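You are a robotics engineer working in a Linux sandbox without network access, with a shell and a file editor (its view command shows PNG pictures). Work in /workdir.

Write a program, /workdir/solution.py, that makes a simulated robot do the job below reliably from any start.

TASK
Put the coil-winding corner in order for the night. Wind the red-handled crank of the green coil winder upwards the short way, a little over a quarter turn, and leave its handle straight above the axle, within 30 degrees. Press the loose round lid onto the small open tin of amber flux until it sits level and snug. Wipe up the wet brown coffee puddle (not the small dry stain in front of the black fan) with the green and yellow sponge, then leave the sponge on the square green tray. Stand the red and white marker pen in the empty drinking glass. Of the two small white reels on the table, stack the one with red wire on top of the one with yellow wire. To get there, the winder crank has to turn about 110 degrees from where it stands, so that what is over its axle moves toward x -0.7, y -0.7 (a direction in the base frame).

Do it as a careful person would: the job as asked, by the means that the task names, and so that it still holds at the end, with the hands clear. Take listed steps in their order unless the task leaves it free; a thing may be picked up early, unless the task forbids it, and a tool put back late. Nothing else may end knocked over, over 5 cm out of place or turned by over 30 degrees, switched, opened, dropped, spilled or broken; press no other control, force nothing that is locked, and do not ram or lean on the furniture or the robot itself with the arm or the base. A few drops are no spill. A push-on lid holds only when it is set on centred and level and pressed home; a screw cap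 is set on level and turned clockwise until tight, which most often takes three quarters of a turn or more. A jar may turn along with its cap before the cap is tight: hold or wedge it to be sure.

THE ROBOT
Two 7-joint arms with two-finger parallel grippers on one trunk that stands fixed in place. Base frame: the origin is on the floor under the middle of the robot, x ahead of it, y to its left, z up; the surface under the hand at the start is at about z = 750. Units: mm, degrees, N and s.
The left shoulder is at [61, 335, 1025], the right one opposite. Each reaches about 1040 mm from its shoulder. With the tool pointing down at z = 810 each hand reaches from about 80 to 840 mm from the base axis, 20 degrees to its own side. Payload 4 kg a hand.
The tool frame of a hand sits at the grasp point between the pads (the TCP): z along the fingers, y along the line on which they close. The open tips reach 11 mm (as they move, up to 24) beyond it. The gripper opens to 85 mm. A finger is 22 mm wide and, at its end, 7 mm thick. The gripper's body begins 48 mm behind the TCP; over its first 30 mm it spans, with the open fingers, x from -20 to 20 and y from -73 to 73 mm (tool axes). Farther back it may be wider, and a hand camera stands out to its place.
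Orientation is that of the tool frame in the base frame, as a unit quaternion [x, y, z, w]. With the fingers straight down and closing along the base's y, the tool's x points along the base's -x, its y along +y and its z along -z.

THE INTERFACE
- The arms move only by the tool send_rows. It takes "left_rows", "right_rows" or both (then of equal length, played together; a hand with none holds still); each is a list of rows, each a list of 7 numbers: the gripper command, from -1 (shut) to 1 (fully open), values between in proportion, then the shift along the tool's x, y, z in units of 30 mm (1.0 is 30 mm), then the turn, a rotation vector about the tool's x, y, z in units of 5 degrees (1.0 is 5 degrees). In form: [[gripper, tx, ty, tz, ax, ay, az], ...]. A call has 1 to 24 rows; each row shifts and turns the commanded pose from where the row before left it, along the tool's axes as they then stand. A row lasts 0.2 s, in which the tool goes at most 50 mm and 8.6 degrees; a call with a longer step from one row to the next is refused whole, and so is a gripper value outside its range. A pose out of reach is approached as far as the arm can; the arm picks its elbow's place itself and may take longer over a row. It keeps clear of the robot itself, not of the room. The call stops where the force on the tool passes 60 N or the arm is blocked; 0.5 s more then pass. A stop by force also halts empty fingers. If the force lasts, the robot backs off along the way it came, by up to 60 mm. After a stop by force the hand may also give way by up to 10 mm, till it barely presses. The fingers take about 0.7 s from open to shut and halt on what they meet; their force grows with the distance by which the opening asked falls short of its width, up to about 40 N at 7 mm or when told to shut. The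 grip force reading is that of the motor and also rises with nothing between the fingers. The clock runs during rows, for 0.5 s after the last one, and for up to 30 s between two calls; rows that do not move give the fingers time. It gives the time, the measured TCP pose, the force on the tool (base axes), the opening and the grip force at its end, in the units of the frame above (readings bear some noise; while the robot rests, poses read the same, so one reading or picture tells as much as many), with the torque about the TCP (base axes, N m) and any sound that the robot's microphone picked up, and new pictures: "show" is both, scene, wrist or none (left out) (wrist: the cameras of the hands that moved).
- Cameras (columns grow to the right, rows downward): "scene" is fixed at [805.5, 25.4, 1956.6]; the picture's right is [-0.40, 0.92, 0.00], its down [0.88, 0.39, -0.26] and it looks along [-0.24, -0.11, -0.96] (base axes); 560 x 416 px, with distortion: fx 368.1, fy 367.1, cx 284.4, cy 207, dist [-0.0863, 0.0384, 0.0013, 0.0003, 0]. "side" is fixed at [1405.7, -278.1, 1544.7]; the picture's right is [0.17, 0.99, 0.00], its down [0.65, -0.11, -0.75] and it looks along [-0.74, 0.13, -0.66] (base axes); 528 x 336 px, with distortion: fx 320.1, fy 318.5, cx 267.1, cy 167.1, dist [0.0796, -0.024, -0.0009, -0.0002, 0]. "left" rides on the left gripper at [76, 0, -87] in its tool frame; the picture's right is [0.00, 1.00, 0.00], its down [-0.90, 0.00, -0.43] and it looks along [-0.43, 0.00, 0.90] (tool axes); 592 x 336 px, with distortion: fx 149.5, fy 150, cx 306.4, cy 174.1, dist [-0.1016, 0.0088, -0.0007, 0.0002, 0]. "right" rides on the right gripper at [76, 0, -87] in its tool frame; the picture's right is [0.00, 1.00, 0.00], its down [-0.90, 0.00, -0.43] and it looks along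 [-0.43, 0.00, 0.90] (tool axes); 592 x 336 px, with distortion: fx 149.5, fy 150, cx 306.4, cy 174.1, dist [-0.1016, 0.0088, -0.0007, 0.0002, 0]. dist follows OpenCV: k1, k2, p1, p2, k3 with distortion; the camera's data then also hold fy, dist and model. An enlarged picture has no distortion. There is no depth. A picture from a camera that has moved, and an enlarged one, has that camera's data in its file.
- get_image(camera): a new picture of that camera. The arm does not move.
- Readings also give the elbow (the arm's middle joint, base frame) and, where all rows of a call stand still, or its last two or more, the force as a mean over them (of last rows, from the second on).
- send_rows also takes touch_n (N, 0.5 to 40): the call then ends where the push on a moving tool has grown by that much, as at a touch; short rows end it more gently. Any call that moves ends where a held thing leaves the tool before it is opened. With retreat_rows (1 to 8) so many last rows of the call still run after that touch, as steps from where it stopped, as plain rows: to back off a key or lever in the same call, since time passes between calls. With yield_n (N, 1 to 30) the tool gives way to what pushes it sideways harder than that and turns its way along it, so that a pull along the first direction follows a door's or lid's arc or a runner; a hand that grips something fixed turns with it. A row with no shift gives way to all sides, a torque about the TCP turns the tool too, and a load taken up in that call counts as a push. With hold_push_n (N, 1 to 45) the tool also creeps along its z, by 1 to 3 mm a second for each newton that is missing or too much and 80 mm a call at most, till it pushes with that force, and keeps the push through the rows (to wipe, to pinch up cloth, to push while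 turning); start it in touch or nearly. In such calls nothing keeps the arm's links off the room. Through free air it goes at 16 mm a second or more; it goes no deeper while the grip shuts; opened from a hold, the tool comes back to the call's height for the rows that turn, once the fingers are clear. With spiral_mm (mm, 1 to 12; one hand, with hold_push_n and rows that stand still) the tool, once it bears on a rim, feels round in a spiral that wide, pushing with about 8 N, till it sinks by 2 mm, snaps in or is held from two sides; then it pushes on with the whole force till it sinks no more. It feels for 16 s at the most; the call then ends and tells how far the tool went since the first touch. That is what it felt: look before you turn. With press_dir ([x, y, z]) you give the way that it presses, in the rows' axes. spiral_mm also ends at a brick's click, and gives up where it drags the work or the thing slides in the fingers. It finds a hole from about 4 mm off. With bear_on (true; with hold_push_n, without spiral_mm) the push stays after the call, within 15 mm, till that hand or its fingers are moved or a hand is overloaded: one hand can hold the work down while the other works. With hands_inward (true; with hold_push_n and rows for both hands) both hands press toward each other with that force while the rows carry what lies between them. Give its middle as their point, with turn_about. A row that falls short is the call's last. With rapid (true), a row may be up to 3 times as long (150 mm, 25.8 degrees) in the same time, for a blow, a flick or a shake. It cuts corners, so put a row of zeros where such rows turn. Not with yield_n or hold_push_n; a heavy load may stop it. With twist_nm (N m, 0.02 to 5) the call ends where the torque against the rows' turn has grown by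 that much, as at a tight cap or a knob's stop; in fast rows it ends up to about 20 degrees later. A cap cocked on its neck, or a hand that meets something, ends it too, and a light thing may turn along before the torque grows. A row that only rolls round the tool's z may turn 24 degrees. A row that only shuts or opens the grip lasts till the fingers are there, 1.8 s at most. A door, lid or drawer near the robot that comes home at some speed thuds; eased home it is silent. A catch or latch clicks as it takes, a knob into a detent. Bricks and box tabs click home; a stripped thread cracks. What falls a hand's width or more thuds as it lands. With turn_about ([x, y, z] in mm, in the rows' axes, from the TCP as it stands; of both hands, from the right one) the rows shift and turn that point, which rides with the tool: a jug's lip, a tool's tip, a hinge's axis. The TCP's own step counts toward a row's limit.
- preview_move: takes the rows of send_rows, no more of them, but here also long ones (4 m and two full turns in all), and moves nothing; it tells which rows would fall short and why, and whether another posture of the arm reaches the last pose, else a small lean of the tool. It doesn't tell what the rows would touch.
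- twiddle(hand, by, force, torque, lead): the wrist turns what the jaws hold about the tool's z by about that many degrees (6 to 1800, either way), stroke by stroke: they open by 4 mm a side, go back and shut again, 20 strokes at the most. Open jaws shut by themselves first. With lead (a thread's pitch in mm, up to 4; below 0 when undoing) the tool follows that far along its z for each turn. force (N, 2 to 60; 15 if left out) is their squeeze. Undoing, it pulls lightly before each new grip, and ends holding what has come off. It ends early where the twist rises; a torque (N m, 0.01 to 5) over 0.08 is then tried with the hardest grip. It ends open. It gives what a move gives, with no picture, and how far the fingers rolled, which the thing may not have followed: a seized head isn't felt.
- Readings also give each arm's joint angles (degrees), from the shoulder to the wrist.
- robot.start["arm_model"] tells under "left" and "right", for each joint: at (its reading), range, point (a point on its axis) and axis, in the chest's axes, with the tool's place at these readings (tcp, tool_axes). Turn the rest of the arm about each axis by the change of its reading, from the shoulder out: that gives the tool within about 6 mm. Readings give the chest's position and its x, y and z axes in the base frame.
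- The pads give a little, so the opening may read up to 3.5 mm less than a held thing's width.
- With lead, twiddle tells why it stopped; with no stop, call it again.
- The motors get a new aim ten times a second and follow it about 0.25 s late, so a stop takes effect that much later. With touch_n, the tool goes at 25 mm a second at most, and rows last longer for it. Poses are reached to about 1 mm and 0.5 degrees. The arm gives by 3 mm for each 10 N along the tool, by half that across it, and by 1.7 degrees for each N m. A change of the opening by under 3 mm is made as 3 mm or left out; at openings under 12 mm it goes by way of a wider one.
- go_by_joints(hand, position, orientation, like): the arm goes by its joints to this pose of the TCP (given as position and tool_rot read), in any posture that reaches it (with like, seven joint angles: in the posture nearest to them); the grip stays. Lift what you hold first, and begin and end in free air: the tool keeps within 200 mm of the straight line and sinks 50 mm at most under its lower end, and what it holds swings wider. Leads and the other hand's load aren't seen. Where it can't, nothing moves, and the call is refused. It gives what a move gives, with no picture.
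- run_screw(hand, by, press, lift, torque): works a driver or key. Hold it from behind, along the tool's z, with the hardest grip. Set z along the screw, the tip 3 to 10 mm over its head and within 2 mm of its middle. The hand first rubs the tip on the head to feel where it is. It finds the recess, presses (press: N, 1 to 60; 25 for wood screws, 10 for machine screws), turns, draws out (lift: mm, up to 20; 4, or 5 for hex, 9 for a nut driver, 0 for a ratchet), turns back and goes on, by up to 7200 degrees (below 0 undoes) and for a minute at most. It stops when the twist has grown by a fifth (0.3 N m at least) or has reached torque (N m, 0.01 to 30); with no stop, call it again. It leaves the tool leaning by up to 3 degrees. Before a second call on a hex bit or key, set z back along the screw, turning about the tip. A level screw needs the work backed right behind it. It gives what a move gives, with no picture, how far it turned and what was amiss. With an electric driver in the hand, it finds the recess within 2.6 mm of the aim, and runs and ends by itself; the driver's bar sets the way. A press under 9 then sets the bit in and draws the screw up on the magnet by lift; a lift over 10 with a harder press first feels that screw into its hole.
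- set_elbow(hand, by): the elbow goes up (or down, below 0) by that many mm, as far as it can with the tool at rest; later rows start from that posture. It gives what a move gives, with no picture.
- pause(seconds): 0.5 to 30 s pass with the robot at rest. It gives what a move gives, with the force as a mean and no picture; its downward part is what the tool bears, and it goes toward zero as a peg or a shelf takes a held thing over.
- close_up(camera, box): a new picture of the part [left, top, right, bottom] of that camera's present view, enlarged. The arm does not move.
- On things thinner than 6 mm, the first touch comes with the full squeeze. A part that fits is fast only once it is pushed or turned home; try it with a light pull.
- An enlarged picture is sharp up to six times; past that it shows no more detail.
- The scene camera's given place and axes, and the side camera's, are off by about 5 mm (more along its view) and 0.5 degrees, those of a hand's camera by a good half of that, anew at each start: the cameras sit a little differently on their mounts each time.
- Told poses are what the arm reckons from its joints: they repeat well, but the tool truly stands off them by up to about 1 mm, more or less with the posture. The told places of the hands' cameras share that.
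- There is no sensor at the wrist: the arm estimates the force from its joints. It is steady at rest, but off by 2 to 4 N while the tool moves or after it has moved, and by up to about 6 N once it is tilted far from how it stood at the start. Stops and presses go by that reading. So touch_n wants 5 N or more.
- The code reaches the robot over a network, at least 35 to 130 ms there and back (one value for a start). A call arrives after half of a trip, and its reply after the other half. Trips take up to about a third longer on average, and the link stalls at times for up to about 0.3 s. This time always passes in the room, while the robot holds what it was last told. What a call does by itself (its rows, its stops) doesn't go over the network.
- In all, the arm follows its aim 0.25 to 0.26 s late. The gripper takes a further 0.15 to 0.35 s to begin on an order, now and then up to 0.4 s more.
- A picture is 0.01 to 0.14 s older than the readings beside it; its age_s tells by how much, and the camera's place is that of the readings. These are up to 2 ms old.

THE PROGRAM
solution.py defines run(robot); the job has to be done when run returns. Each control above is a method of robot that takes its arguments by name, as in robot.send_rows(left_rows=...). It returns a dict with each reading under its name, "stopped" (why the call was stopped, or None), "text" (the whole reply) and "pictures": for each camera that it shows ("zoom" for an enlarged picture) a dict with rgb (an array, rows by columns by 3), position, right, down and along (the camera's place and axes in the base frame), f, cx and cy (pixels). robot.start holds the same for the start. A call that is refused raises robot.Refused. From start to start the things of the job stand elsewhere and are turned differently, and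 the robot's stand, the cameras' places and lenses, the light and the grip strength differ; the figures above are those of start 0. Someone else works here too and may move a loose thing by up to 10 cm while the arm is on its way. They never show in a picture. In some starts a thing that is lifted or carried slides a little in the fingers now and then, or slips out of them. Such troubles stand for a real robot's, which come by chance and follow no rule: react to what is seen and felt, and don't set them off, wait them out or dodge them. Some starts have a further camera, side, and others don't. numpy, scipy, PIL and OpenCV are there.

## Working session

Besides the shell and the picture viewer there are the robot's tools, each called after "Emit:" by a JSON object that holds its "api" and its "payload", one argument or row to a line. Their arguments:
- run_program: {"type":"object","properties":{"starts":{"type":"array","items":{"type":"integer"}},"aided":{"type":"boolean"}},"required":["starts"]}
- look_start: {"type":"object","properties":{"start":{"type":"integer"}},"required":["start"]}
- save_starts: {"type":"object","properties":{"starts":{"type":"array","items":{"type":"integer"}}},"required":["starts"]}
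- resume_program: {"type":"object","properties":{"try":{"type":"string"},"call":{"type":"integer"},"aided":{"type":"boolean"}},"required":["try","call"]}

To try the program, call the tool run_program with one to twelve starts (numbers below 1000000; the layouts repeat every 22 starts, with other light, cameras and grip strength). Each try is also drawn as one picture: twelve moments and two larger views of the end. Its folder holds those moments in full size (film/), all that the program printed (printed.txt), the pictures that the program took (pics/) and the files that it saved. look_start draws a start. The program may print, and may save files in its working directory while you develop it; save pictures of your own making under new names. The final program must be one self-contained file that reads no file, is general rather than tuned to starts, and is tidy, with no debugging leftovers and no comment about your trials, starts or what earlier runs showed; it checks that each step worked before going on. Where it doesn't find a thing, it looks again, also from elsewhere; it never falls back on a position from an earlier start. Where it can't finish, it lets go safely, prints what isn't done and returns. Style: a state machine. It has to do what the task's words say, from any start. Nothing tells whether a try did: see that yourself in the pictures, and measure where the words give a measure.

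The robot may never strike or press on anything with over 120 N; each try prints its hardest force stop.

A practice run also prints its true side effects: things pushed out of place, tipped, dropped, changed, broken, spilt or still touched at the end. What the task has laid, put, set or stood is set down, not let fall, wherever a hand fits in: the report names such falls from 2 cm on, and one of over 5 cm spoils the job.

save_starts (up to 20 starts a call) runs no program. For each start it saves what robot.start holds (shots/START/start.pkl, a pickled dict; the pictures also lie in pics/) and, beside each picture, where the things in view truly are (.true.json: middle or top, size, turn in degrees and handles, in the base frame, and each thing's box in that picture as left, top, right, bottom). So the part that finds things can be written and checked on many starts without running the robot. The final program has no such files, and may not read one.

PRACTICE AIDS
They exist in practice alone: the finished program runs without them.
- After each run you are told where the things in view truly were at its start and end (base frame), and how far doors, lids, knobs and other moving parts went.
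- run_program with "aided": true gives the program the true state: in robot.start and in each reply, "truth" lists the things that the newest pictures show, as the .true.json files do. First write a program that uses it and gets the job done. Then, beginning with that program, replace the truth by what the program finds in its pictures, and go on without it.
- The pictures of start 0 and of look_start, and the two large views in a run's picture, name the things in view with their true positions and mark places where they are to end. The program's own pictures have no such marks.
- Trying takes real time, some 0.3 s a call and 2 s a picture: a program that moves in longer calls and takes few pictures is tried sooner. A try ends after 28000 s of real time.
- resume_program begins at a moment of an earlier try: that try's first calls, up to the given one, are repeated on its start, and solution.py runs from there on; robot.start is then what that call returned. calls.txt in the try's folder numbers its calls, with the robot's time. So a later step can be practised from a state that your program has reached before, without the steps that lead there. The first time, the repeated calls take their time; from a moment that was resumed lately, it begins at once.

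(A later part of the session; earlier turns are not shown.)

View /workdir/view/z.png

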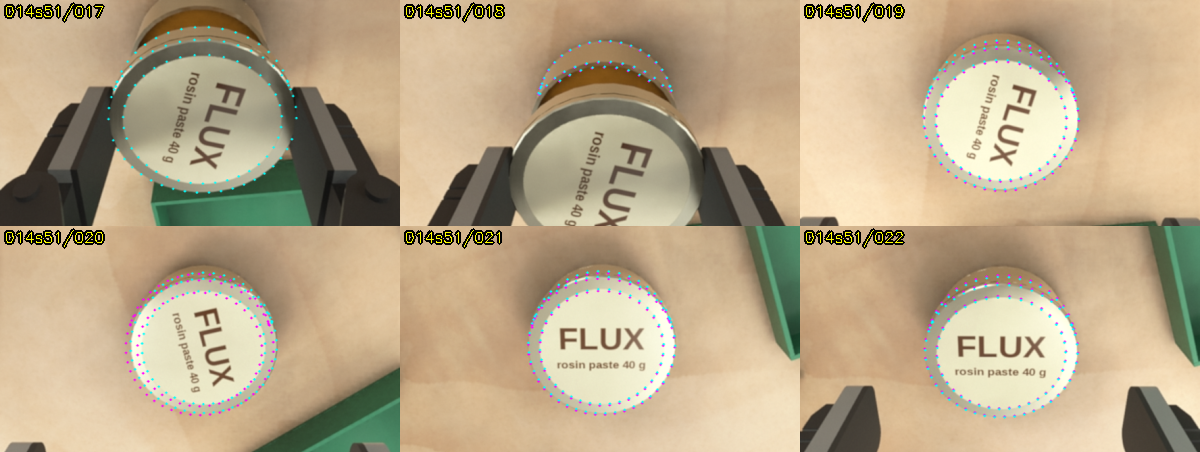

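```bash
cd /workdir; ls src dev; wc -l src/*.py
```

```text
dev:
__pycache__
build.py
collect.py
common.py
data.py
ed.py
hooks.py
js.py
kall.sh
kin.py
lay.py
lg.sh
mosaic.py
pv.py
rect.py
stub.py
t1.py
t10.py
t11.py
t12.py
t13.py
t14.py
t15.py
t16.py
t17.py
t2.py
t3.py
t4.py
t5.py
t6.py
t7.py
t8.py
t9.py
t_plan.py
tagsheet.py
truth.py
xp.py
xp2.py
yv.py
zs.py

src:
00_head.py
10_geometry.py
20_arm.py
25_hand.py
30_things.py
40_plans.py
45_pictures.py
48_looks.py
50_cameras.py
55_eyes.py
60_job.py
    15 src/00_head.py
   109 src/10_geometry.py
    86 src/20_arm.py
   254 src/25_hand.py
   236 src/30_things.py
   313 src/40_plans.py
   266 src/45_pictures.py
   108 src/48_looks.py
   111 src/50_cameras.py
   254 src/55_eyes.py
   404 src/60_job.py
  2156 total
```

```bash
cd /workdir; cat src/60_job.py
```

```text
# ---------------------------------------------------------------- the job

class State(Enum):
    BEGIN = auto()
    SURVEY = auto()
    SEARCH = auto()
    CHOOSE = auto()
    TURN_CRANK = auto()
    TAKE_LID = auto()
    SET_LID = auto()
    PRESS_LID = auto()
    TAKE_SPONGE = auto()
    WIPE = auto()
    FETCH_SPONGE = auto()
    LEAVE_SPONGE = auto()
    TAKE_PEN = auto()
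    STAND_PEN = auto()
    TAKE_REEL = auto()
    STACK_REEL = auto()
    RECOVER = auto()
    REVIEW = auto()
    FINISH = auto()
    END = auto()


# The chores in their order: the state that begins each, and the thing that it needs in the hand.
Chore = namedtuple("Chore", "words state thing")
CHORES = CRANK, LID, COFFEE, SPONGE, PEN, STACK = (
    Chore("wind the crank up", State.TURN_CRANK, None),
    Chore("press the lid onto the tin", State.TAKE_LID, "lid"),
    Chore("wipe up the coffee", State.TAKE_SPONGE, "sponge"),
    Chore("leave the sponge on the tray", State.FETCH_SPONGE, "sponge"),
    Chore("stand the pen in the glass", State.TAKE_PEN, "pen"),
    Chore("stack the red reel on the yellow one", State.TAKE_REEL, "red reel"))
# Where a setback leads, if not to RECOVER.
AFTER_SETBACK = {State.BEGIN: State.SURVEY, State.SURVEY: State.SEARCH, State.SEARCH: State.CHOOSE,
                 State.RECOVER: State.SURVEY, State.REVIEW: State.CHOOSE, State.FINISH: State.END}
TRIES, SEARCHES = 7, 3
SMALL_SHIFT = 8.0
SEATED_LID_TOP = TABLE + 25.0
FEW_DROPS = 8
LOOKOUTS = [(x, y) for x, y in product((420.0, 680.0), (-170.0, 170.0, -500.0, 500.0))]


class Job:
    """The state machine. Each state is a method that returns the next state or raises a Setback."""

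    def __init__(self, robot):
        self.link = Link(robot)
        self.hands = [Hand(self.link, side) for side in ("left", "right")]
        self.bench = Bench([hand.linkage.shoulder for hand in self.hands])
        self.eyes = Eyes(self.link, self.hands, self.bench)
        self.hand = self.hands[0]
        self.way_back = []
        self.tries = dict.fromkeys(CHORES, 0)
        self.searches = 0
        self.lid_pressed = self.reviewed = False

    def run(self):
        state = State.BEGIN
        while state is not State.END:
            try:
                state = getattr(self, state.name.lower())()
            except Setback as setback:
                print(f"{state.name}: {setback}")
                state = AFTER_SETBACK.get(state, State.RECOVER)
        for chore in CHORES:
            if not self.is_done(chore):
                print(f"Not done: {chore.words}")

    def is_done(self, chore):
        if chore is CRANK:
            return abs(self.bench.crank) < 15
        if chore is COFFEE:
            return self.eyes.spill_zone is not None and len(self.bench.wet) <= FEW_DROPS
        return self.bench.is_home(chore.thing) and (chore is not LID or self.lid_pressed)

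    # -- states

    def begin(self):
        self.eyes.get_bearings()
        return State.SURVEY

    def survey(self):
        for hand in self.hands:
            self.park(hand)
        for name in self.eyes.survey():
            self.inspect(name)
        return State.SEARCH

    def search(self):
        """Looks for what is missing from other places, first where it was last seen."""
        if not self.eyes.has_found_all() and self.searches < SEARCHES and not self.hand.load:
            self.searches += 1
            last_seen = [self.bench.last_seen[name] for name in self.eyes.missing() if name in self.bench.last_seen]
            for place in last_seen + LOOKOUTS:
                if not self.eyes.has_found_all() and self.hover(at_height(place, 1000.0), self.hands):
                    self.eyes.look_about(self.hand, place)
        return State.CHOOSE

    def choose(self):
        for chore in CHORES:
            if not self.is_done(chore) and self.tries[chore] < TRIES:
                self.tries[chore] += 1
                self.reviewed = False
                return State.RECOVER if self.hand.load and self.hand.load.name != chore.thing else chore.state
        return State.FINISH if self.reviewed else State.REVIEW

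    def turn_crank(self):
        bench = self.bench
        self.inspect("winder")
        if self.is_done(CRANK):
            return State.CHOOSE
        plan = plan_crank(self.hands, bench)
        if plan is None:
            raise Setback("no hand can get at the crank")
        hand, grip, posture = plan
        self.use(hand).set_opening(CRANK_OPENING)
        arc = crank_arc(bench, grip, 6.0)
        hand.travel([drawn_back(arc[0], 90)] + arc, posture, bench.room())
        self.way_back = [drawn_back(arc[0], 90)]
        hand.move(drawn_back(arc[0], 36))
        if hand.feel(arc[0]):
            raise Setback("the fingers met something beside the crank's handle")
        hand.set_opening(12.0)
        if not 13 < hand.width < 23:
            raise Setback("the crank's handle is not between the fingers")
        hand.play(arc[1:], touch_n=25.0)
        self.way_back = [drawn_back(hand.pose, 70)]
        bench.crank = crank_angle(bench.poses["winder"], chained(hand.pose, inverted(grip)).p)
        hand.set_opening(CRANK_OPENING)
        self.back_out()
        self.inspect("winder")
        return State.CHOOSE

    def take_lid(self):
        self.lid_pressed = False
        self.take("lid")
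        return State.SET_LID

    def set_lid(self):
        hand, visit = self.hand, self.bring_home()
        self.lower(visit, leeway=6.0, beyond=12.0, force=21.0)
        self.lid_pressed = "snap" in hand.heard
        self.let_go(visit)
        self.check("lid")
        return State.CHOOSE if self.lid_pressed else State.PRESS_LID

    def press_lid(self):
        """Presses on the middle of the lid with the shut fingers, which also tells how high it sits."""
        hand = self.hand
        top = at_height(self.bench.poses["tin"].p, SEATED_LID_TOP + fingertip(0.0))
        hand.set_opening(0.0)
        if not self.hover(top + 35 * UP, [hand]):
            raise Setback("the fingers cannot get over the lid")
        seated = Pose(top, hand.pose.R)
        self.way_back = [shifted(seated, 60 * UP)]
        hand.move(shifted(seated, 14 * UP), within=1.0)
        hand.feel(shifted(seated, -14 * UP), force=30.0, step=0.8)
        self.lid_pressed = "snap" in hand.heard or hand.pose.p[2] < top[2] + 1.0
        self.back_out()
        hand.set_opening(KINDS["lid"].opening)
        self.check("lid")
        return State.CHOOSE

    def take_sponge(self):
        if self.eyes.spill_zone is None:
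            raise Setback("the coffee has not been found")
        self.take("sponge", wiping_stops(self.bench))
        return State.WIPE

    def wipe(self):
        hand, bench = self.hand, self.bench
        self.see_wet_places()
        wet = bench.wet
        for count in range(3):
            stroke = plan_stroke(hand, bench, wet) if len(wet) > FEW_DROPS else None
            if stroke is None:
                break
            self.rub(stroke)
            wet = stroke.missed
        if wet is not bench.wet:
            self.see_wet_places()
        return State.CHOOSE

    def fetch_sponge(self):
        self.take("sponge")
        return State.LEAVE_SPONGE

    def leave_sponge(self):
        self.set_home(leeway=7.0, beyond=6.0)
        return State.CHOOSE

    def take_pen(self):
        self.take("pen")
        return State.STAND_PEN

    def stand_pen(self):
        self.set_home(leeway=30.0, beyond=25.0)
        return State.CHOOSE

    def take_reel(self):
        if not self.hand.load:
            for name in reversed(REELS):
                self.inspect(name, least_slant=35.0)
            if not self.eyes.tell_reels_apart():
                raise Setback("the colours of the reels' wires do not show")
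        self.take("red reel")
        return State.STACK_REEL

    def stack_reel(self):
        self.set_home(leeway=7.0, beyond=8.0)
        return State.CHOOSE

    def recover(self):
        """Gets the hand free and empty."""
        hand = self.hand
        if not hand.load and hand.reading("finger_force") > 2:
            hand.set_opening(min(hand.width + 16, 85.0))
        self.back_out()
        if hand.load:
            self.put_back()
        return State.SURVEY

    def review(self):
        """Looks over all of the work again, as a later step may have upset an earlier one."""
        self.reviewed = True
        return self.survey()

    def finish(self):
        if self.hand.load:
            self.put_back()
        for hand in self.hands:
            self.park(hand)
        return State.END

    # -- going and looking

    def use(self, hand):
        """Makes this the working hand, with the other one out of its way."""
        if hand is not self.hand:
            self.park(self.hand)
            self.hand = hand
        return hand

    def park(self, hand):
        place = hand.linkage.shoulder + [360.0, 170.0 * np.sign(hand.linkage.shoulder[1]), 75.0]
        if np.linalg.norm(hand.pose.p - place) > 10:
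            vantage = plan_hover([hand], self.bench, place)
            hand.travel([vantage.pose], vantage.posture, self.bench.room())

    def hover(self, place, hands):
        """Brings one of these hands to a place, pointing down. Returns whether one can get there."""
        vantage = plan_hover(hands, self.bench, place)
        if vantage:
            self.go_to(vantage)
        return bool(vantage)

    def go_to(self, vantage):
        self.use(vantage.hand).travel([vantage.pose], vantage.posture, self.bench.room())

    def back_out(self):
        way, self.way_back = self.way_back, []
        if way:
            self.hand.move(*way, step=12.0, within=6.0)

    def inspect(self, name, attitudes=None, least_slant=0.0):
        """Takes a close look at a thing, and another if it was not where it was thought to be."""
        hands = [self.hand] if self.hand.load else self.hands
        for _ in range(3):
            self.go_to(plan_view(hands, self.bench, name, self.bench.landmarks(name), attitudes, least_slant))
            if self.eyes.relocate(name, self.hand) < 30:
                return

    def check(self, name):
        self.inspect(name)
        if not self.bench.is_home(name):
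            raise Setback(f"the {name} does not sit well with the {HOMES[name]}")

    def see_wet_places(self):
        if len(self.bench.wet):
            self.go_to(plan_view([self.hand], self.bench, "coffee", self.bench.wet[::len(self.bench.wet) // 60 + 1]))
            self.eyes.note_wet_places(self.eyes.cameras[self.hand])

    # -- handling things

    def take(self, name, on_the_way=()):
        """Picks a thing up, with the hand and the grip that also suit the place where it belongs."""
        if self.hand.load:
            return
        bench, kind = self.bench, KINDS[name]
        visit = self.approach(name, on_the_way)
        hand = visit.hand
        hand.move(visit.short_of_goal(False, 34.0)[-1], within=1.0)
        if hand.feel(visit.goal) and not hand.is_at(visit.goal, 4.0):
            raise Setback(f"the fingers met something beside the {name}")
        hand.set_opening(kind.squeeze)
        if not kind.held_at(hand.width, hand.reading("finger_force")):
            raise Setback(f"the {name} is not between the fingers")
        bench.forget(name)
        hand.load = Load(name, shifted(visit.load.pose, kind.sag * UP))
        self.way_back = visit.way_out(True)
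        self.back_out()
        self.eyes.look_in_hand(hand)

    def approach(self, name, on_the_way):
        """Brings open fingers close to a thing, starting afresh whenever it turns out to have been moved."""
        bench = self.bench
        for _ in range(5):
            visit = plan_transfer(self.hands, source_stop(bench, name), home_stop(bench, name), on_the_way)
            if visit is None:
                raise Setback(f"no hand can get at the {name}")
            hand = self.use(visit.hand)
            hand.set_opening(KINDS[name].opening)
            hand.travel(visit.way_in(False), visit.posture, bench.room())
            if self.eyes.relocate(name, hand) > SMALL_SHIFT:
                continue
            visit = source_stop(bench, name).corrected(visit, visit.load)
            self.way_back = visit.way_out(False)
            hand.move(*visit.short_of_goal(False, 38.0), step=15.0)
            if self.eyes.relocate(name, hand) <= SMALL_SHIFT:
                return source_stop(bench, name).corrected(visit, visit.load)
            self.back_out()
        raise Setback(f"the {name} does not stay put")

    def bring_home(self):
        """Carries the load to just above its place, which it looks at first."""
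        hand, bench, name = self.hand, self.bench, self.hand.load.name
        for _ in range(5):
            visit = home_stop(bench, name).best_visit(hand, inverted(hand.load.pose))
            if visit is None:
                raise Setback(f"the {hand.side} hand cannot get at the {HOMES[name]}")
            was = bench.poses[HOMES[name]]
            self.inspect(HOMES[name], None if name == "pen" else visit.goal.R[None])
            if shift_between(HOMES[name], was, bench.poses[HOMES[name]]) > SMALL_SHIFT:
                continue
            visit = home_stop(bench, name).corrected(visit, hand.load)
            hand.travel(visit.way_in(True), visit.posture, bench.room())
            self.eyes.look_in_hand(hand)
            shift = self.eyes.relocate(HOMES[name], hand)
            fresh = home_stop(bench, name).corrected(visit, hand.load)
            if shift <= SMALL_SHIFT and angle_between(fresh.goal.R, visit.goal.R) < 8 and np.linalg.norm(fresh.goal.p - visit.goal.p) < 12:
                self.way_back = fresh.way_out(True)
                hand.move(*fresh.short_of_goal(True, 45.0)[:-1], step=12.0, within=1.0)
                return fresh
        raise Setback(f"the {name} and the {HOMES[name]} do not stay put")

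    def lower(self, visit, leeway, beyond, force=5.0):
        """Lowers the load until it bears on something, which must be no more than `leeway` above where it should."""
        hand = self.hand
        if hand.feel(shifted(visit.goal, leeway * UP)):
            raise Setback(f"the {visit.load.name} met something on its way down")
        hand.feel(shifted(visit.goal, -beyond * UP), force=force, step=0.8 if force > 10 else 1.2)

    def set_home(self, leeway, beyond):
        visit = self.bring_home()
        self.lower(visit, leeway, beyond)
        self.let_go(visit)
        self.check(visit.load.name)

    def let_go(self, visit):
        hand = self.hand
        load, hand.load = hand.load, None
        self.bench.poses[load.name] = chained(hand.pose, load.pose)
        self.way_back = [shifted(hand.pose, offset) for offset in visit.empty_way]
        hand.set_opening(KINDS[load.name].release)
        if load.name == "sponge":
            # The tray's wall leaves the fingers little room; above it they can let the sponge spring back fully.
            hand.move(shifted(hand.pose, 8 * UP))
            hand.set_opening(85.0)
        self.back_out()

    def put_back(self):
        """Sets the load down on a free part of the table; a reel that has swung round may have to lie on its side."""
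        hand, name = self.hand, self.hand.load.name
        self.eyes.look_in_hand(hand)
        for rest in (UPRIGHT, ON_ITS_SIDE) if name in REELS else (UPRIGHT,):
            if visit := free_stop(self.bench, name, hand.pose.p, rest).best_visit(hand, inverted(hand.load.pose)):
                hand.travel(visit.way_in(True), visit.posture, self.bench.room())
                hand.feel(shifted(visit.goal, -15 * UP), force=5.0, step=1.5)
                self.let_go(visit)
                self.bench.forget(name)
                return
        raise Setback(f"there is no place for the {name}")

    def rub(self, stroke):
        """Wipes there and back, with the sponge pressed lightly onto the table."""
        hand = self.hand
        hand.travel([shifted(stroke.start, 35 * UP), stroke.start, stroke.end], stroke.posture, self.bench.room())
        self.way_back = [shifted(stroke.start, 45 * UP)]
        if not hand.feel(shifted(stroke.start, 6 * UP)):
            hand.feel(shifted(stroke.start, -8 * UP), force=5.0, step=1.0)
        sink = (hand.pose.p[2] - stroke.start.p[2]) * UP
        for end in (stroke.end, stroke.start):
            if hand.play(hand.path([shifted(end, sink)], 10.0)):
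                raise Setback("the sponge met something")
        self.back_out()
        self.eyes.look_in_hand(hand)


def run(robot):
    Job(robot).run()
```

```bash
cd /workdir; cat src/55_eyes.py src/50_cameras.py
```

```text
# ---------------------------------------------------------------- keeping track of the things

IN_SIGHT = 0.25


def is_good(name, match):
    """Whether to believe a match. A pen that has moved along itself still matches its old place fairly well."""
    return match.share > IN_SIGHT and match.worth > (0.58 if name == "pen" else 0.42)


def is_round_from_above(name, pose):
    return len(KINDS[name].alike) > 4 and abs(pose.R[2, 2]) > 0.9


def shift_between(name, a, b):
    """How far a thing moves from one pose to another."""
    points = KINDS[name].middle[None] if is_round_from_above(name, a) else KINDS[name].points
    return np.linalg.norm(placed(a, points) - placed(b, points), axis=1).max()


class Eyes:
    """Keeps what is known about the bench in step with what the cameras show."""

    def __init__(self, link, hands, bench):
        self.hands, self.bench = hands, bench
        self.overhead = Camera(link, "scene")
        self.cameras = {hand: Camera(link, hand.side, hand) for hand in hands}
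        self.spots = table_grid(8.0)
        self.aligned = False
        self.spill_zone = None
        self.ruled_out = []
        self.redness = dict.fromkeys(REELS, 0.0)

    def in_reach(self, spots):
        return np.any([np.linalg.norm(spots - hand.linkage.shoulder, axis=-1) < 1000 for hand in self.hands], 0)

    def missing(self):
        held = [hand.load.name for hand in self.hands if hand.load]
        return [name for name in LOOKS if name not in self.bench.poses and name not in held]

    def has_found_all(self):
        return not self.missing() and self.spill_zone is not None

    def sight(self, camera, name=None):
        """A test of which points a camera sees, past its own hand and the things other than the named one."""
        eye, hand, solids = camera.pose.p, camera.hand, self.bench.room(name, "glass").solids

        def in_sight(points):
            hidden = hidden_by(solids, eye, points)
            if hand:
                load = hand.load if hand.load and hand.load.name != name else None
                hidden |= hidden_by_hand(camera.mount.p, (points - hand.pose.p) @ hand.pose.R, hand.width, load)
            return ~hidden

        return in_sight

    # -- from afar

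    def get_bearings(self):
        for camera in self.cameras.values():
            camera.calibrate()
        self.glance_round()

    def glance_round(self):
        for camera in self.cameras.values():
            near = np.linalg.norm(self.spots - camera.pose.p, axis=-1) < 800
            if view := camera.view(self.spots[near & self.in_reach(self.spots)], 0.8):
                self.bench.clutter.carve(view)

    def survey(self):
        """Takes stock from above; the hands must be out of the way. Returns the things that need a closer look."""
        bench, camera = self.bench, self.overhead
        view = camera.view(self.spots[self.in_reach(self.spots)], 0.36)
        if not self.aligned:
            self.align(view)
            self.glance_round()
        doubts = [name for name in bench.poses if not self.is_still_there(name, view)]
        for name in [name for name in doubts if name != "winder" and not bench.is_over_home(name)]:
            bench.forget(name)
        self.look_for_missing(camera, view)
        if self.spill_zone is not None:
            self.note_wet_places(camera, view)
        bench.clutter.carve(view)
        bench.clutter.leave_out(hidden_by(bench.room().solids, camera.pose.p, bench.clutter.spots, 8.0))
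        bench.clutter.settle()
        return [name for name in doubts if name in bench.poses]

    def align(self, view):
        """Corrects the fixed camera, and this view of it, by the hands' cameras, which tell places more truly."""
        pairs = []
        for name in self.missing():
            self.look_for(name, self.overhead, view)
        for name, pose in self.bench.poses.items():
            match = self.close_look(name, pose, self.best_camera(name), 26.0)
            if match.worth > 0.55 and match.share > 0.75:
                pairs.append((pose.p, match.pose.p))
        if pairs:
            self.overhead.align(*np.array(pairs).swapaxes(0, 1))
        view.camera, self.aligned = self.overhead.pose, True
        self.bench.poses.clear()
        self.redness = dict.fromkeys(REELS, 0.0)

    def best_camera(self, name):
        points = self.bench.landmarks(name)

        def worth(camera):
            seen = points[self.sight(camera, name)(points)]
            return len(camera.places_in_picture(seen)) / len(points) - np.linalg.norm(points[0] - camera.pose.p) / 1000

        return max(self.cameras.values(), key=worth)

    def is_still_there(self, name, view):
        """Whether the view shows a thing where it is thought to be, or cannot tell."""
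        pose = self.bench.poses[name]
        match = self.fit_near(name, pose, view, self.sight(self.overhead, name), 5.0)
        if match.share < 0.5:
            return True
        if name == "winder":
            crank = find_crank(view, match.pose, self.bench.crank)
            return crank is not None and abs(wrap(crank - self.bench.crank)) < 8
        return is_good(name, match) and apart(middle_of(name, pose), middle_of(name, match.pose)) < 7

    def look_about(self, hand, place):
        """Looks for all that is missing around a place, with a hand's camera."""
        camera = self.cameras[hand]
        if view := camera.view(self.spots[np.linalg.norm(self.spots - at_height(place, TABLE), axis=-1) < 280], 0.5):
            self.look_for_missing(camera, view)

    def look_for_missing(self, camera, view):
        for name in self.missing():
            self.look_for(name, camera, view)
        if self.spill_zone is None:
            spots = table_grid(3.0)
            puddle = find_puddle(view, spots, self.in_reach(spots) & self.sight(camera)(spots))
            if len(puddle):
                self.bench.wet = puddle
                self.spill_zone = table_grid(2.0, puddle.min(0) - 60, puddle.max(0) + 60)
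                self.bench.clutter.leave_out(spatial.KDTree(puddle).query(self.bench.clutter.spots, distance_upper_bound=15)[0] < 15)

    def look_for(self, name, camera, view, reaches=(170.0, np.inf)):
        """Searches a view for a thing, first where it was last seen. Returns whether it was found."""
        bench, in_sight = self.bench, self.sight(camera, name)
        free = self.in_reach(self.spots)
        for solid in bench.room(name).solids + [drum(place, 22, 200) for other, place in self.ruled_out if other == name]:
            free &= solid_distance(solid, self.spots + 5 * UP) > 6
        last = bench.last_seen.get(name)
        for reach in reaches if last is not None else [np.inf]:
            near = last is None or np.linalg.norm(self.spots - at_height(last, TABLE), axis=-1) < reach
            match = search(view, name, self.spots, free & near, in_sight)
            if not is_good(name, match) and last is not None and HOMES.get(name) in bench.poses:
                match = self.fit_at_home(name, view, in_sight)
            if is_good(name, match):
                bench.poses[name] = match.pose
                self.note_wire(name, view, match, in_sight)
                return True
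        self.ruled_out = [entry for entry in self.ruled_out if entry[0] != name]
        return False

    # -- from close by

    def fit_near(self, name, pose, view, in_sight, play):
        """Matches a thing near a pose. On the table it can only slide and turn; on its home it may also lean."""
        spin = 0 if is_round_from_above(name, pose) or abs(pose.R[2, 0]) > 0.7 else min(play, 3 if name == "winder" else 10)
        is_lifted = placed(pose, KINDS[name].points)[:, 2].min() > TABLE + 1 or self.bench.is_over_home(name)
        spans = (play, play, 4, 6, 6, spin) if is_lifted else (play, play, 0, 0, 0, spin)
        return fit(view, LOOKS[name], pose, spans, in_sight, Pose(middle_of(name, pose), np.eye(3)))

    def fit_at_home(self, name, view, in_sight):
        poses = home_poses(self.bench, name)
        starts = [among(poses, i) for i in range(2 if name == "sponge" else 1)]
        if name == "pen":
            pivot = standing(self.bench.poses["glass"].p, z=TABLE + 55)
            starts += [chained(Pose(pivot.p, turn(2, yaw) @ turn(1, lean)), chained(inverted(pivot), starts[0]))
                       for yaw in range(0, 360, 30) for lean in (18, 32)]
        return best_fit(view, LOOKS[name], starts, (10, 10, 5, 10, 10, 15 * (name == "sponge")), in_sight)

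    def close_look(self, name, pose, camera, play=11.0):
        points = np.vstack([solid_points(solid) for solid in self.bench.solids(name)])
        view = camera.close_up(points, play + (25 if name == "pen" and self.bench.is_over_home(name) else 6))
        if view is None:
            return NO_MATCH
        in_sight = self.sight(camera, name)
        match = self.fit_near(name, pose, view, in_sight, play)
        if self.bench.is_over_home(name) and match.share > IN_SIGHT and not is_good(name, match):
            match = self.fit_at_home(name, view, in_sight)
        if name == "winder" and is_good(name, match) and self.aligned:
            match = self.with_crank(view, match, in_sight)
        self.note_wire(name, view, match, in_sight)
        return match

    def with_crank(self, view, match, in_sight):
        """Reads the crank's angle, and matches the winder again with its handle.

        Seen from above, the angle shows well only near the top; elsewhere the expected one stands if it fits.
        """
        bench = self.bench
        crank = find_crank(view, match.pose, bench.crank)
        if crank is None:
            raise Setback("the crank's handle is not to be seen")
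        if abs(crank) < 45 or abs(wrap(crank - bench.crank)) > 16:
            bench.crank = crank
        return fit(view, LOOKS["winder"] + handle_look(bench.crank), match.pose, (5, 5, 0, 0, 0, 2), in_sight)

    def relocate(self, name, hand):
        """Looks at a thing with a hand's camera, and returns how far it has moved. A hidden thing counts as unmoved."""
        bench, camera = self.bench, self.cameras[hand]
        was = bench.poses[name]
        match = self.close_look(name, was, camera)
        if match.share <= IN_SIGHT:
            return 0.0
        if is_good(name, match):
            bench.poses[name] = match.pose
            return shift_between(name, was, match.pose)
        bench.forget(name)
        view = camera.view(self.spots[np.linalg.norm(self.spots - at_height(was.p, TABLE), axis=-1) < 170], 0.8)
        if view and self.look_for(name, camera, view, [130.0]) and is_good(name, self.close_look(name, bench.poses[name], camera)):
            return np.inf
        bench.poses.pop(name, None)
        self.ruled_out = [(name, bench.last_seen[name]), *self.ruled_out[:2]]
        raise Setback(f"the {name} is not where it was")

    def look_in_hand(self, hand):
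        """Finds out how the load sits between the fingers, which leave it free to slide and to swing between them."""
        camera, tool, name = self.cameras[hand], hand.pose, hand.load.name
        pose, in_sight = chained(tool, hand.load.pose), self.sight(camera, name)
        points = placed(pose, KINDS[name].points)
        match = fit(camera.close_up(points, 10.0), HELD_LOOKS[name], pose, (4, 1.5, 3, 1, 4, 1), in_sight, tool)
        if match.worth < 0.6:
            starts = [chained(tool, chained(Pose(np.array([x, 0.0, z]), turn(1, swing)), hand.load.pose))
                      for x in (-16, 0, 16) for z in (-8, 4, 16, 28) for swing in range(-90, 91, 15)]
            other = best_fit(camera.close_up(points, 35.0), HELD_LOOKS[name], starts, (9, 1.5, 7, 2, 9, 2), in_sight, tool)
            match = other if other.worth > match.worth + 0.1 else match
        if is_good(name, match):
            hand.load = Load(name, chained(inverted(tool), match.pose))

    def note_wire(self, name, view, match, in_sight):
        if name in REELS and is_good(name, match):
            self.redness[name] += redness(view, match.pose, in_sight)

    def tell_reels_apart(self):
        """Gives each reel the name that its wire has shown. Returns whether that is clear."""
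        red, yellow = (self.redness[name] for name in REELS)
        if yellow > red:
            self.redness = dict(zip(REELS, (yellow, red)))
            self.bench.poses.update(zip(REELS, [self.bench.poses[name] for name in reversed(REELS)]))
        return abs(red - yellow) > 0.08

    def note_wet_places(self, camera, view=None):
        zone = self.spill_zone
        if view := view or camera.view(zone, 0.7):
            wet = (view.read(view.colour("coffee"), zone) > 0.5) & self.sight(camera)(zone)
            self.bench.wet = zone[ndimage.binary_opening(wet, np.ones((2, 2)))]


# ---------------------------------------------------------------- cameras

def table_grid(step, low=(160, -1250), high=(1080, 1250)):
    x, y = np.meshgrid(np.arange(low[0], high[0], step), np.arange(low[1], high[1], step), indexing="ij")
    return np.dstack([x, y, np.full(x.shape, TABLE)])


class Camera:
    """A camera of the robot. `mount` is its pose in the room or, if it rides on a hand, in the tool frame."""

    def __init__(self, link, name, hand=None):
        picture = link.robot.start["pictures"][name]
        self.link, self.name, self.hand = link, name, hand
        self.size = np.array(picture["rgb"].shape[1::-1])
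        self.lens = np.array([[picture["f"], 0, picture["cx"]], [0, picture.get("fy", picture["f"]), picture["cy"]], [0, 0, 1]])
        self.distortion = np.array(picture.get("dist", np.zeros(5)), float)
        self.table = table_tones(picture["rgb"])
        told = Pose(np.array(picture["position"]), np.column_stack([picture[axis] for axis in ("right", "down", "along")]))
        self.mount = chained(inverted(hand.pose), told) if hand else told

    @property
    def pose(self):
        return chained(self.hand.pose, self.mount) if self.hand else self.mount

    def places_in_picture(self, points):
        """Where those of the points show that are in the camera's field, as shares of the picture's width and height."""
        local = (points.reshape(-1, 3) - self.pose.p) @ self.pose.R
        local = local[np.hypot(local[:, 0], local[:, 1]) < 2.2 * local[:, 2]]
        if not len(local):
            return np.zeros((0, 2))
        places = cv2.projectPoints(local, np.zeros(3), np.zeros(3), self.lens, self.distortion)[0][:, 0] / self.size
        return places[((places > 0) & (places < 1)).all(1)]

    def enlarged(self, corner, side):
        box = np.concatenate([corner * self.size, (corner + side) * self.size]).round().astype(int)
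        picture = self.link.call("close_up", camera=self.name, box=box.tolist())["pictures"]["zoom"]
        return View(tones_of(picture["rgb"]) - self.table, self.pose, picture["f"], (picture["cx"] - 0.5, picture["cy"] - 0.5))

    def view(self, points, tile=1.0):
        """A view of these points, put together from enlargements of at most the share `tile` of the picture, or None."""
        places = self.places_in_picture(points)
        if not len(places):
            return None
        middle, extent = (places.min(0) + places.max(0)) / 2, np.ptp(places, axis=0)
        side = np.clip(extent.max(), 1 / 6, tile)
        rest = np.maximum(extent - side, 0)
        offsets = [np.linspace(-length / 2, length / 2, int(np.ceil(length / side / 0.92)) + 1) for length in rest]
        corners = [np.clip(middle + offset - side / 2, 0, 1 - side) for offset in np.array(list(product(*offsets)))]
        return stitched([self.enlarged(corner, side) for corner in corners
                         if (np.abs(places - corner - side / 2) <= side / 2 + 0.01).all(1).any()])

    def close_up(self, points, margin):
        return self.view(points[:, None] + margin * AXES)

    def calibrate(self):
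        """Corrects the mount of a hand's camera by where it shows the open fingers."""
        pose, pads = self.hand.pose, pad_look(self.hand.width)
        view = self.close_up(placed(pose, outline_points(pads)), 9.0)
        match = fit(view, pads, pose, (5, 5, 5, 0, 0, 0), pivot=pose)
        if match.outline > 0.4:
            self.mount = shifted(self.mount, (pose.p - match.pose.p) @ pose.R)

    def align(self, seen, true):
        """Corrects the mount of a fixed camera, given where it has shown some points and where they truly are."""
        def slopes(mount, points):
            local = (points - mount.p) @ mount.R
            return local[:, :2] / local[:, 2:]

        def moved(move):
            return chained(self.mount, Pose(move[:3], Rotation.from_rotvec(move[3:], degrees=True).as_matrix()))

        def misfits(move):
            off = (slopes(moved(move), true) - slopes(self.mount, seen)) * np.linalg.norm(true - self.mount.p, axis=1, keepdims=True)
            return np.concatenate([off.ravel() / 2.0, move / [6, 6, 12, 0.6, 0.6, 0.6]])

        self.mount = moved(optimize.least_squares(misfits, np.zeros(6), loss="soft_l1").x)


class Clutter:
    """How high other things may stand on each spot of the table: up to where a picture has shown bare wood behind them."""

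    CELL, TALLEST = 5.0, 190.0

    def __init__(self):
        self.spots = table_grid(self.CELL)
        self.heights = np.full(self.spots.shape[:2], self.TALLEST)
        self.field = None

    def carve(self, view):
        bare = cv2.morphologyEx(view.colour("wood"), cv2.MORPH_CLOSE, np.ones((3, 3), np.uint8))
        for height in np.arange(0.0, self.TALLEST, self.CELL):
            self.heights[(view.read(bare, self.spots + height * UP) > 0.6) & (self.heights > height)] = height

    def leave_out(self, spots):
        """Clears spots that are known to hold something else."""
        self.heights[spots] = 0.0

    def settle(self):
        """Works out the distances from the clutter as it is now known."""
        free = np.arange(0.0, self.TALLEST + 60, self.CELL) >= self.heights[..., None]
        self.field = ((ndimage.distance_transform_edt(free) - 1) * self.CELL).astype(np.float32)

    def distance(self, points):
        if self.field is None:
            return points[..., 2] - TABLE - self.TALLEST
        cells = (points - self.spots[0, 0]) / self.CELL
        nearest = np.clip(cells, 0, np.array(self.field.shape) - 1)
        inside = ndimage.map_coordinates(self.field, nearest.reshape(-1, 3).T, order=1).reshape(points.shape[:-1])
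        return inside + np.maximum(cells - nearest, 0)[..., 2] * self.CELL
```

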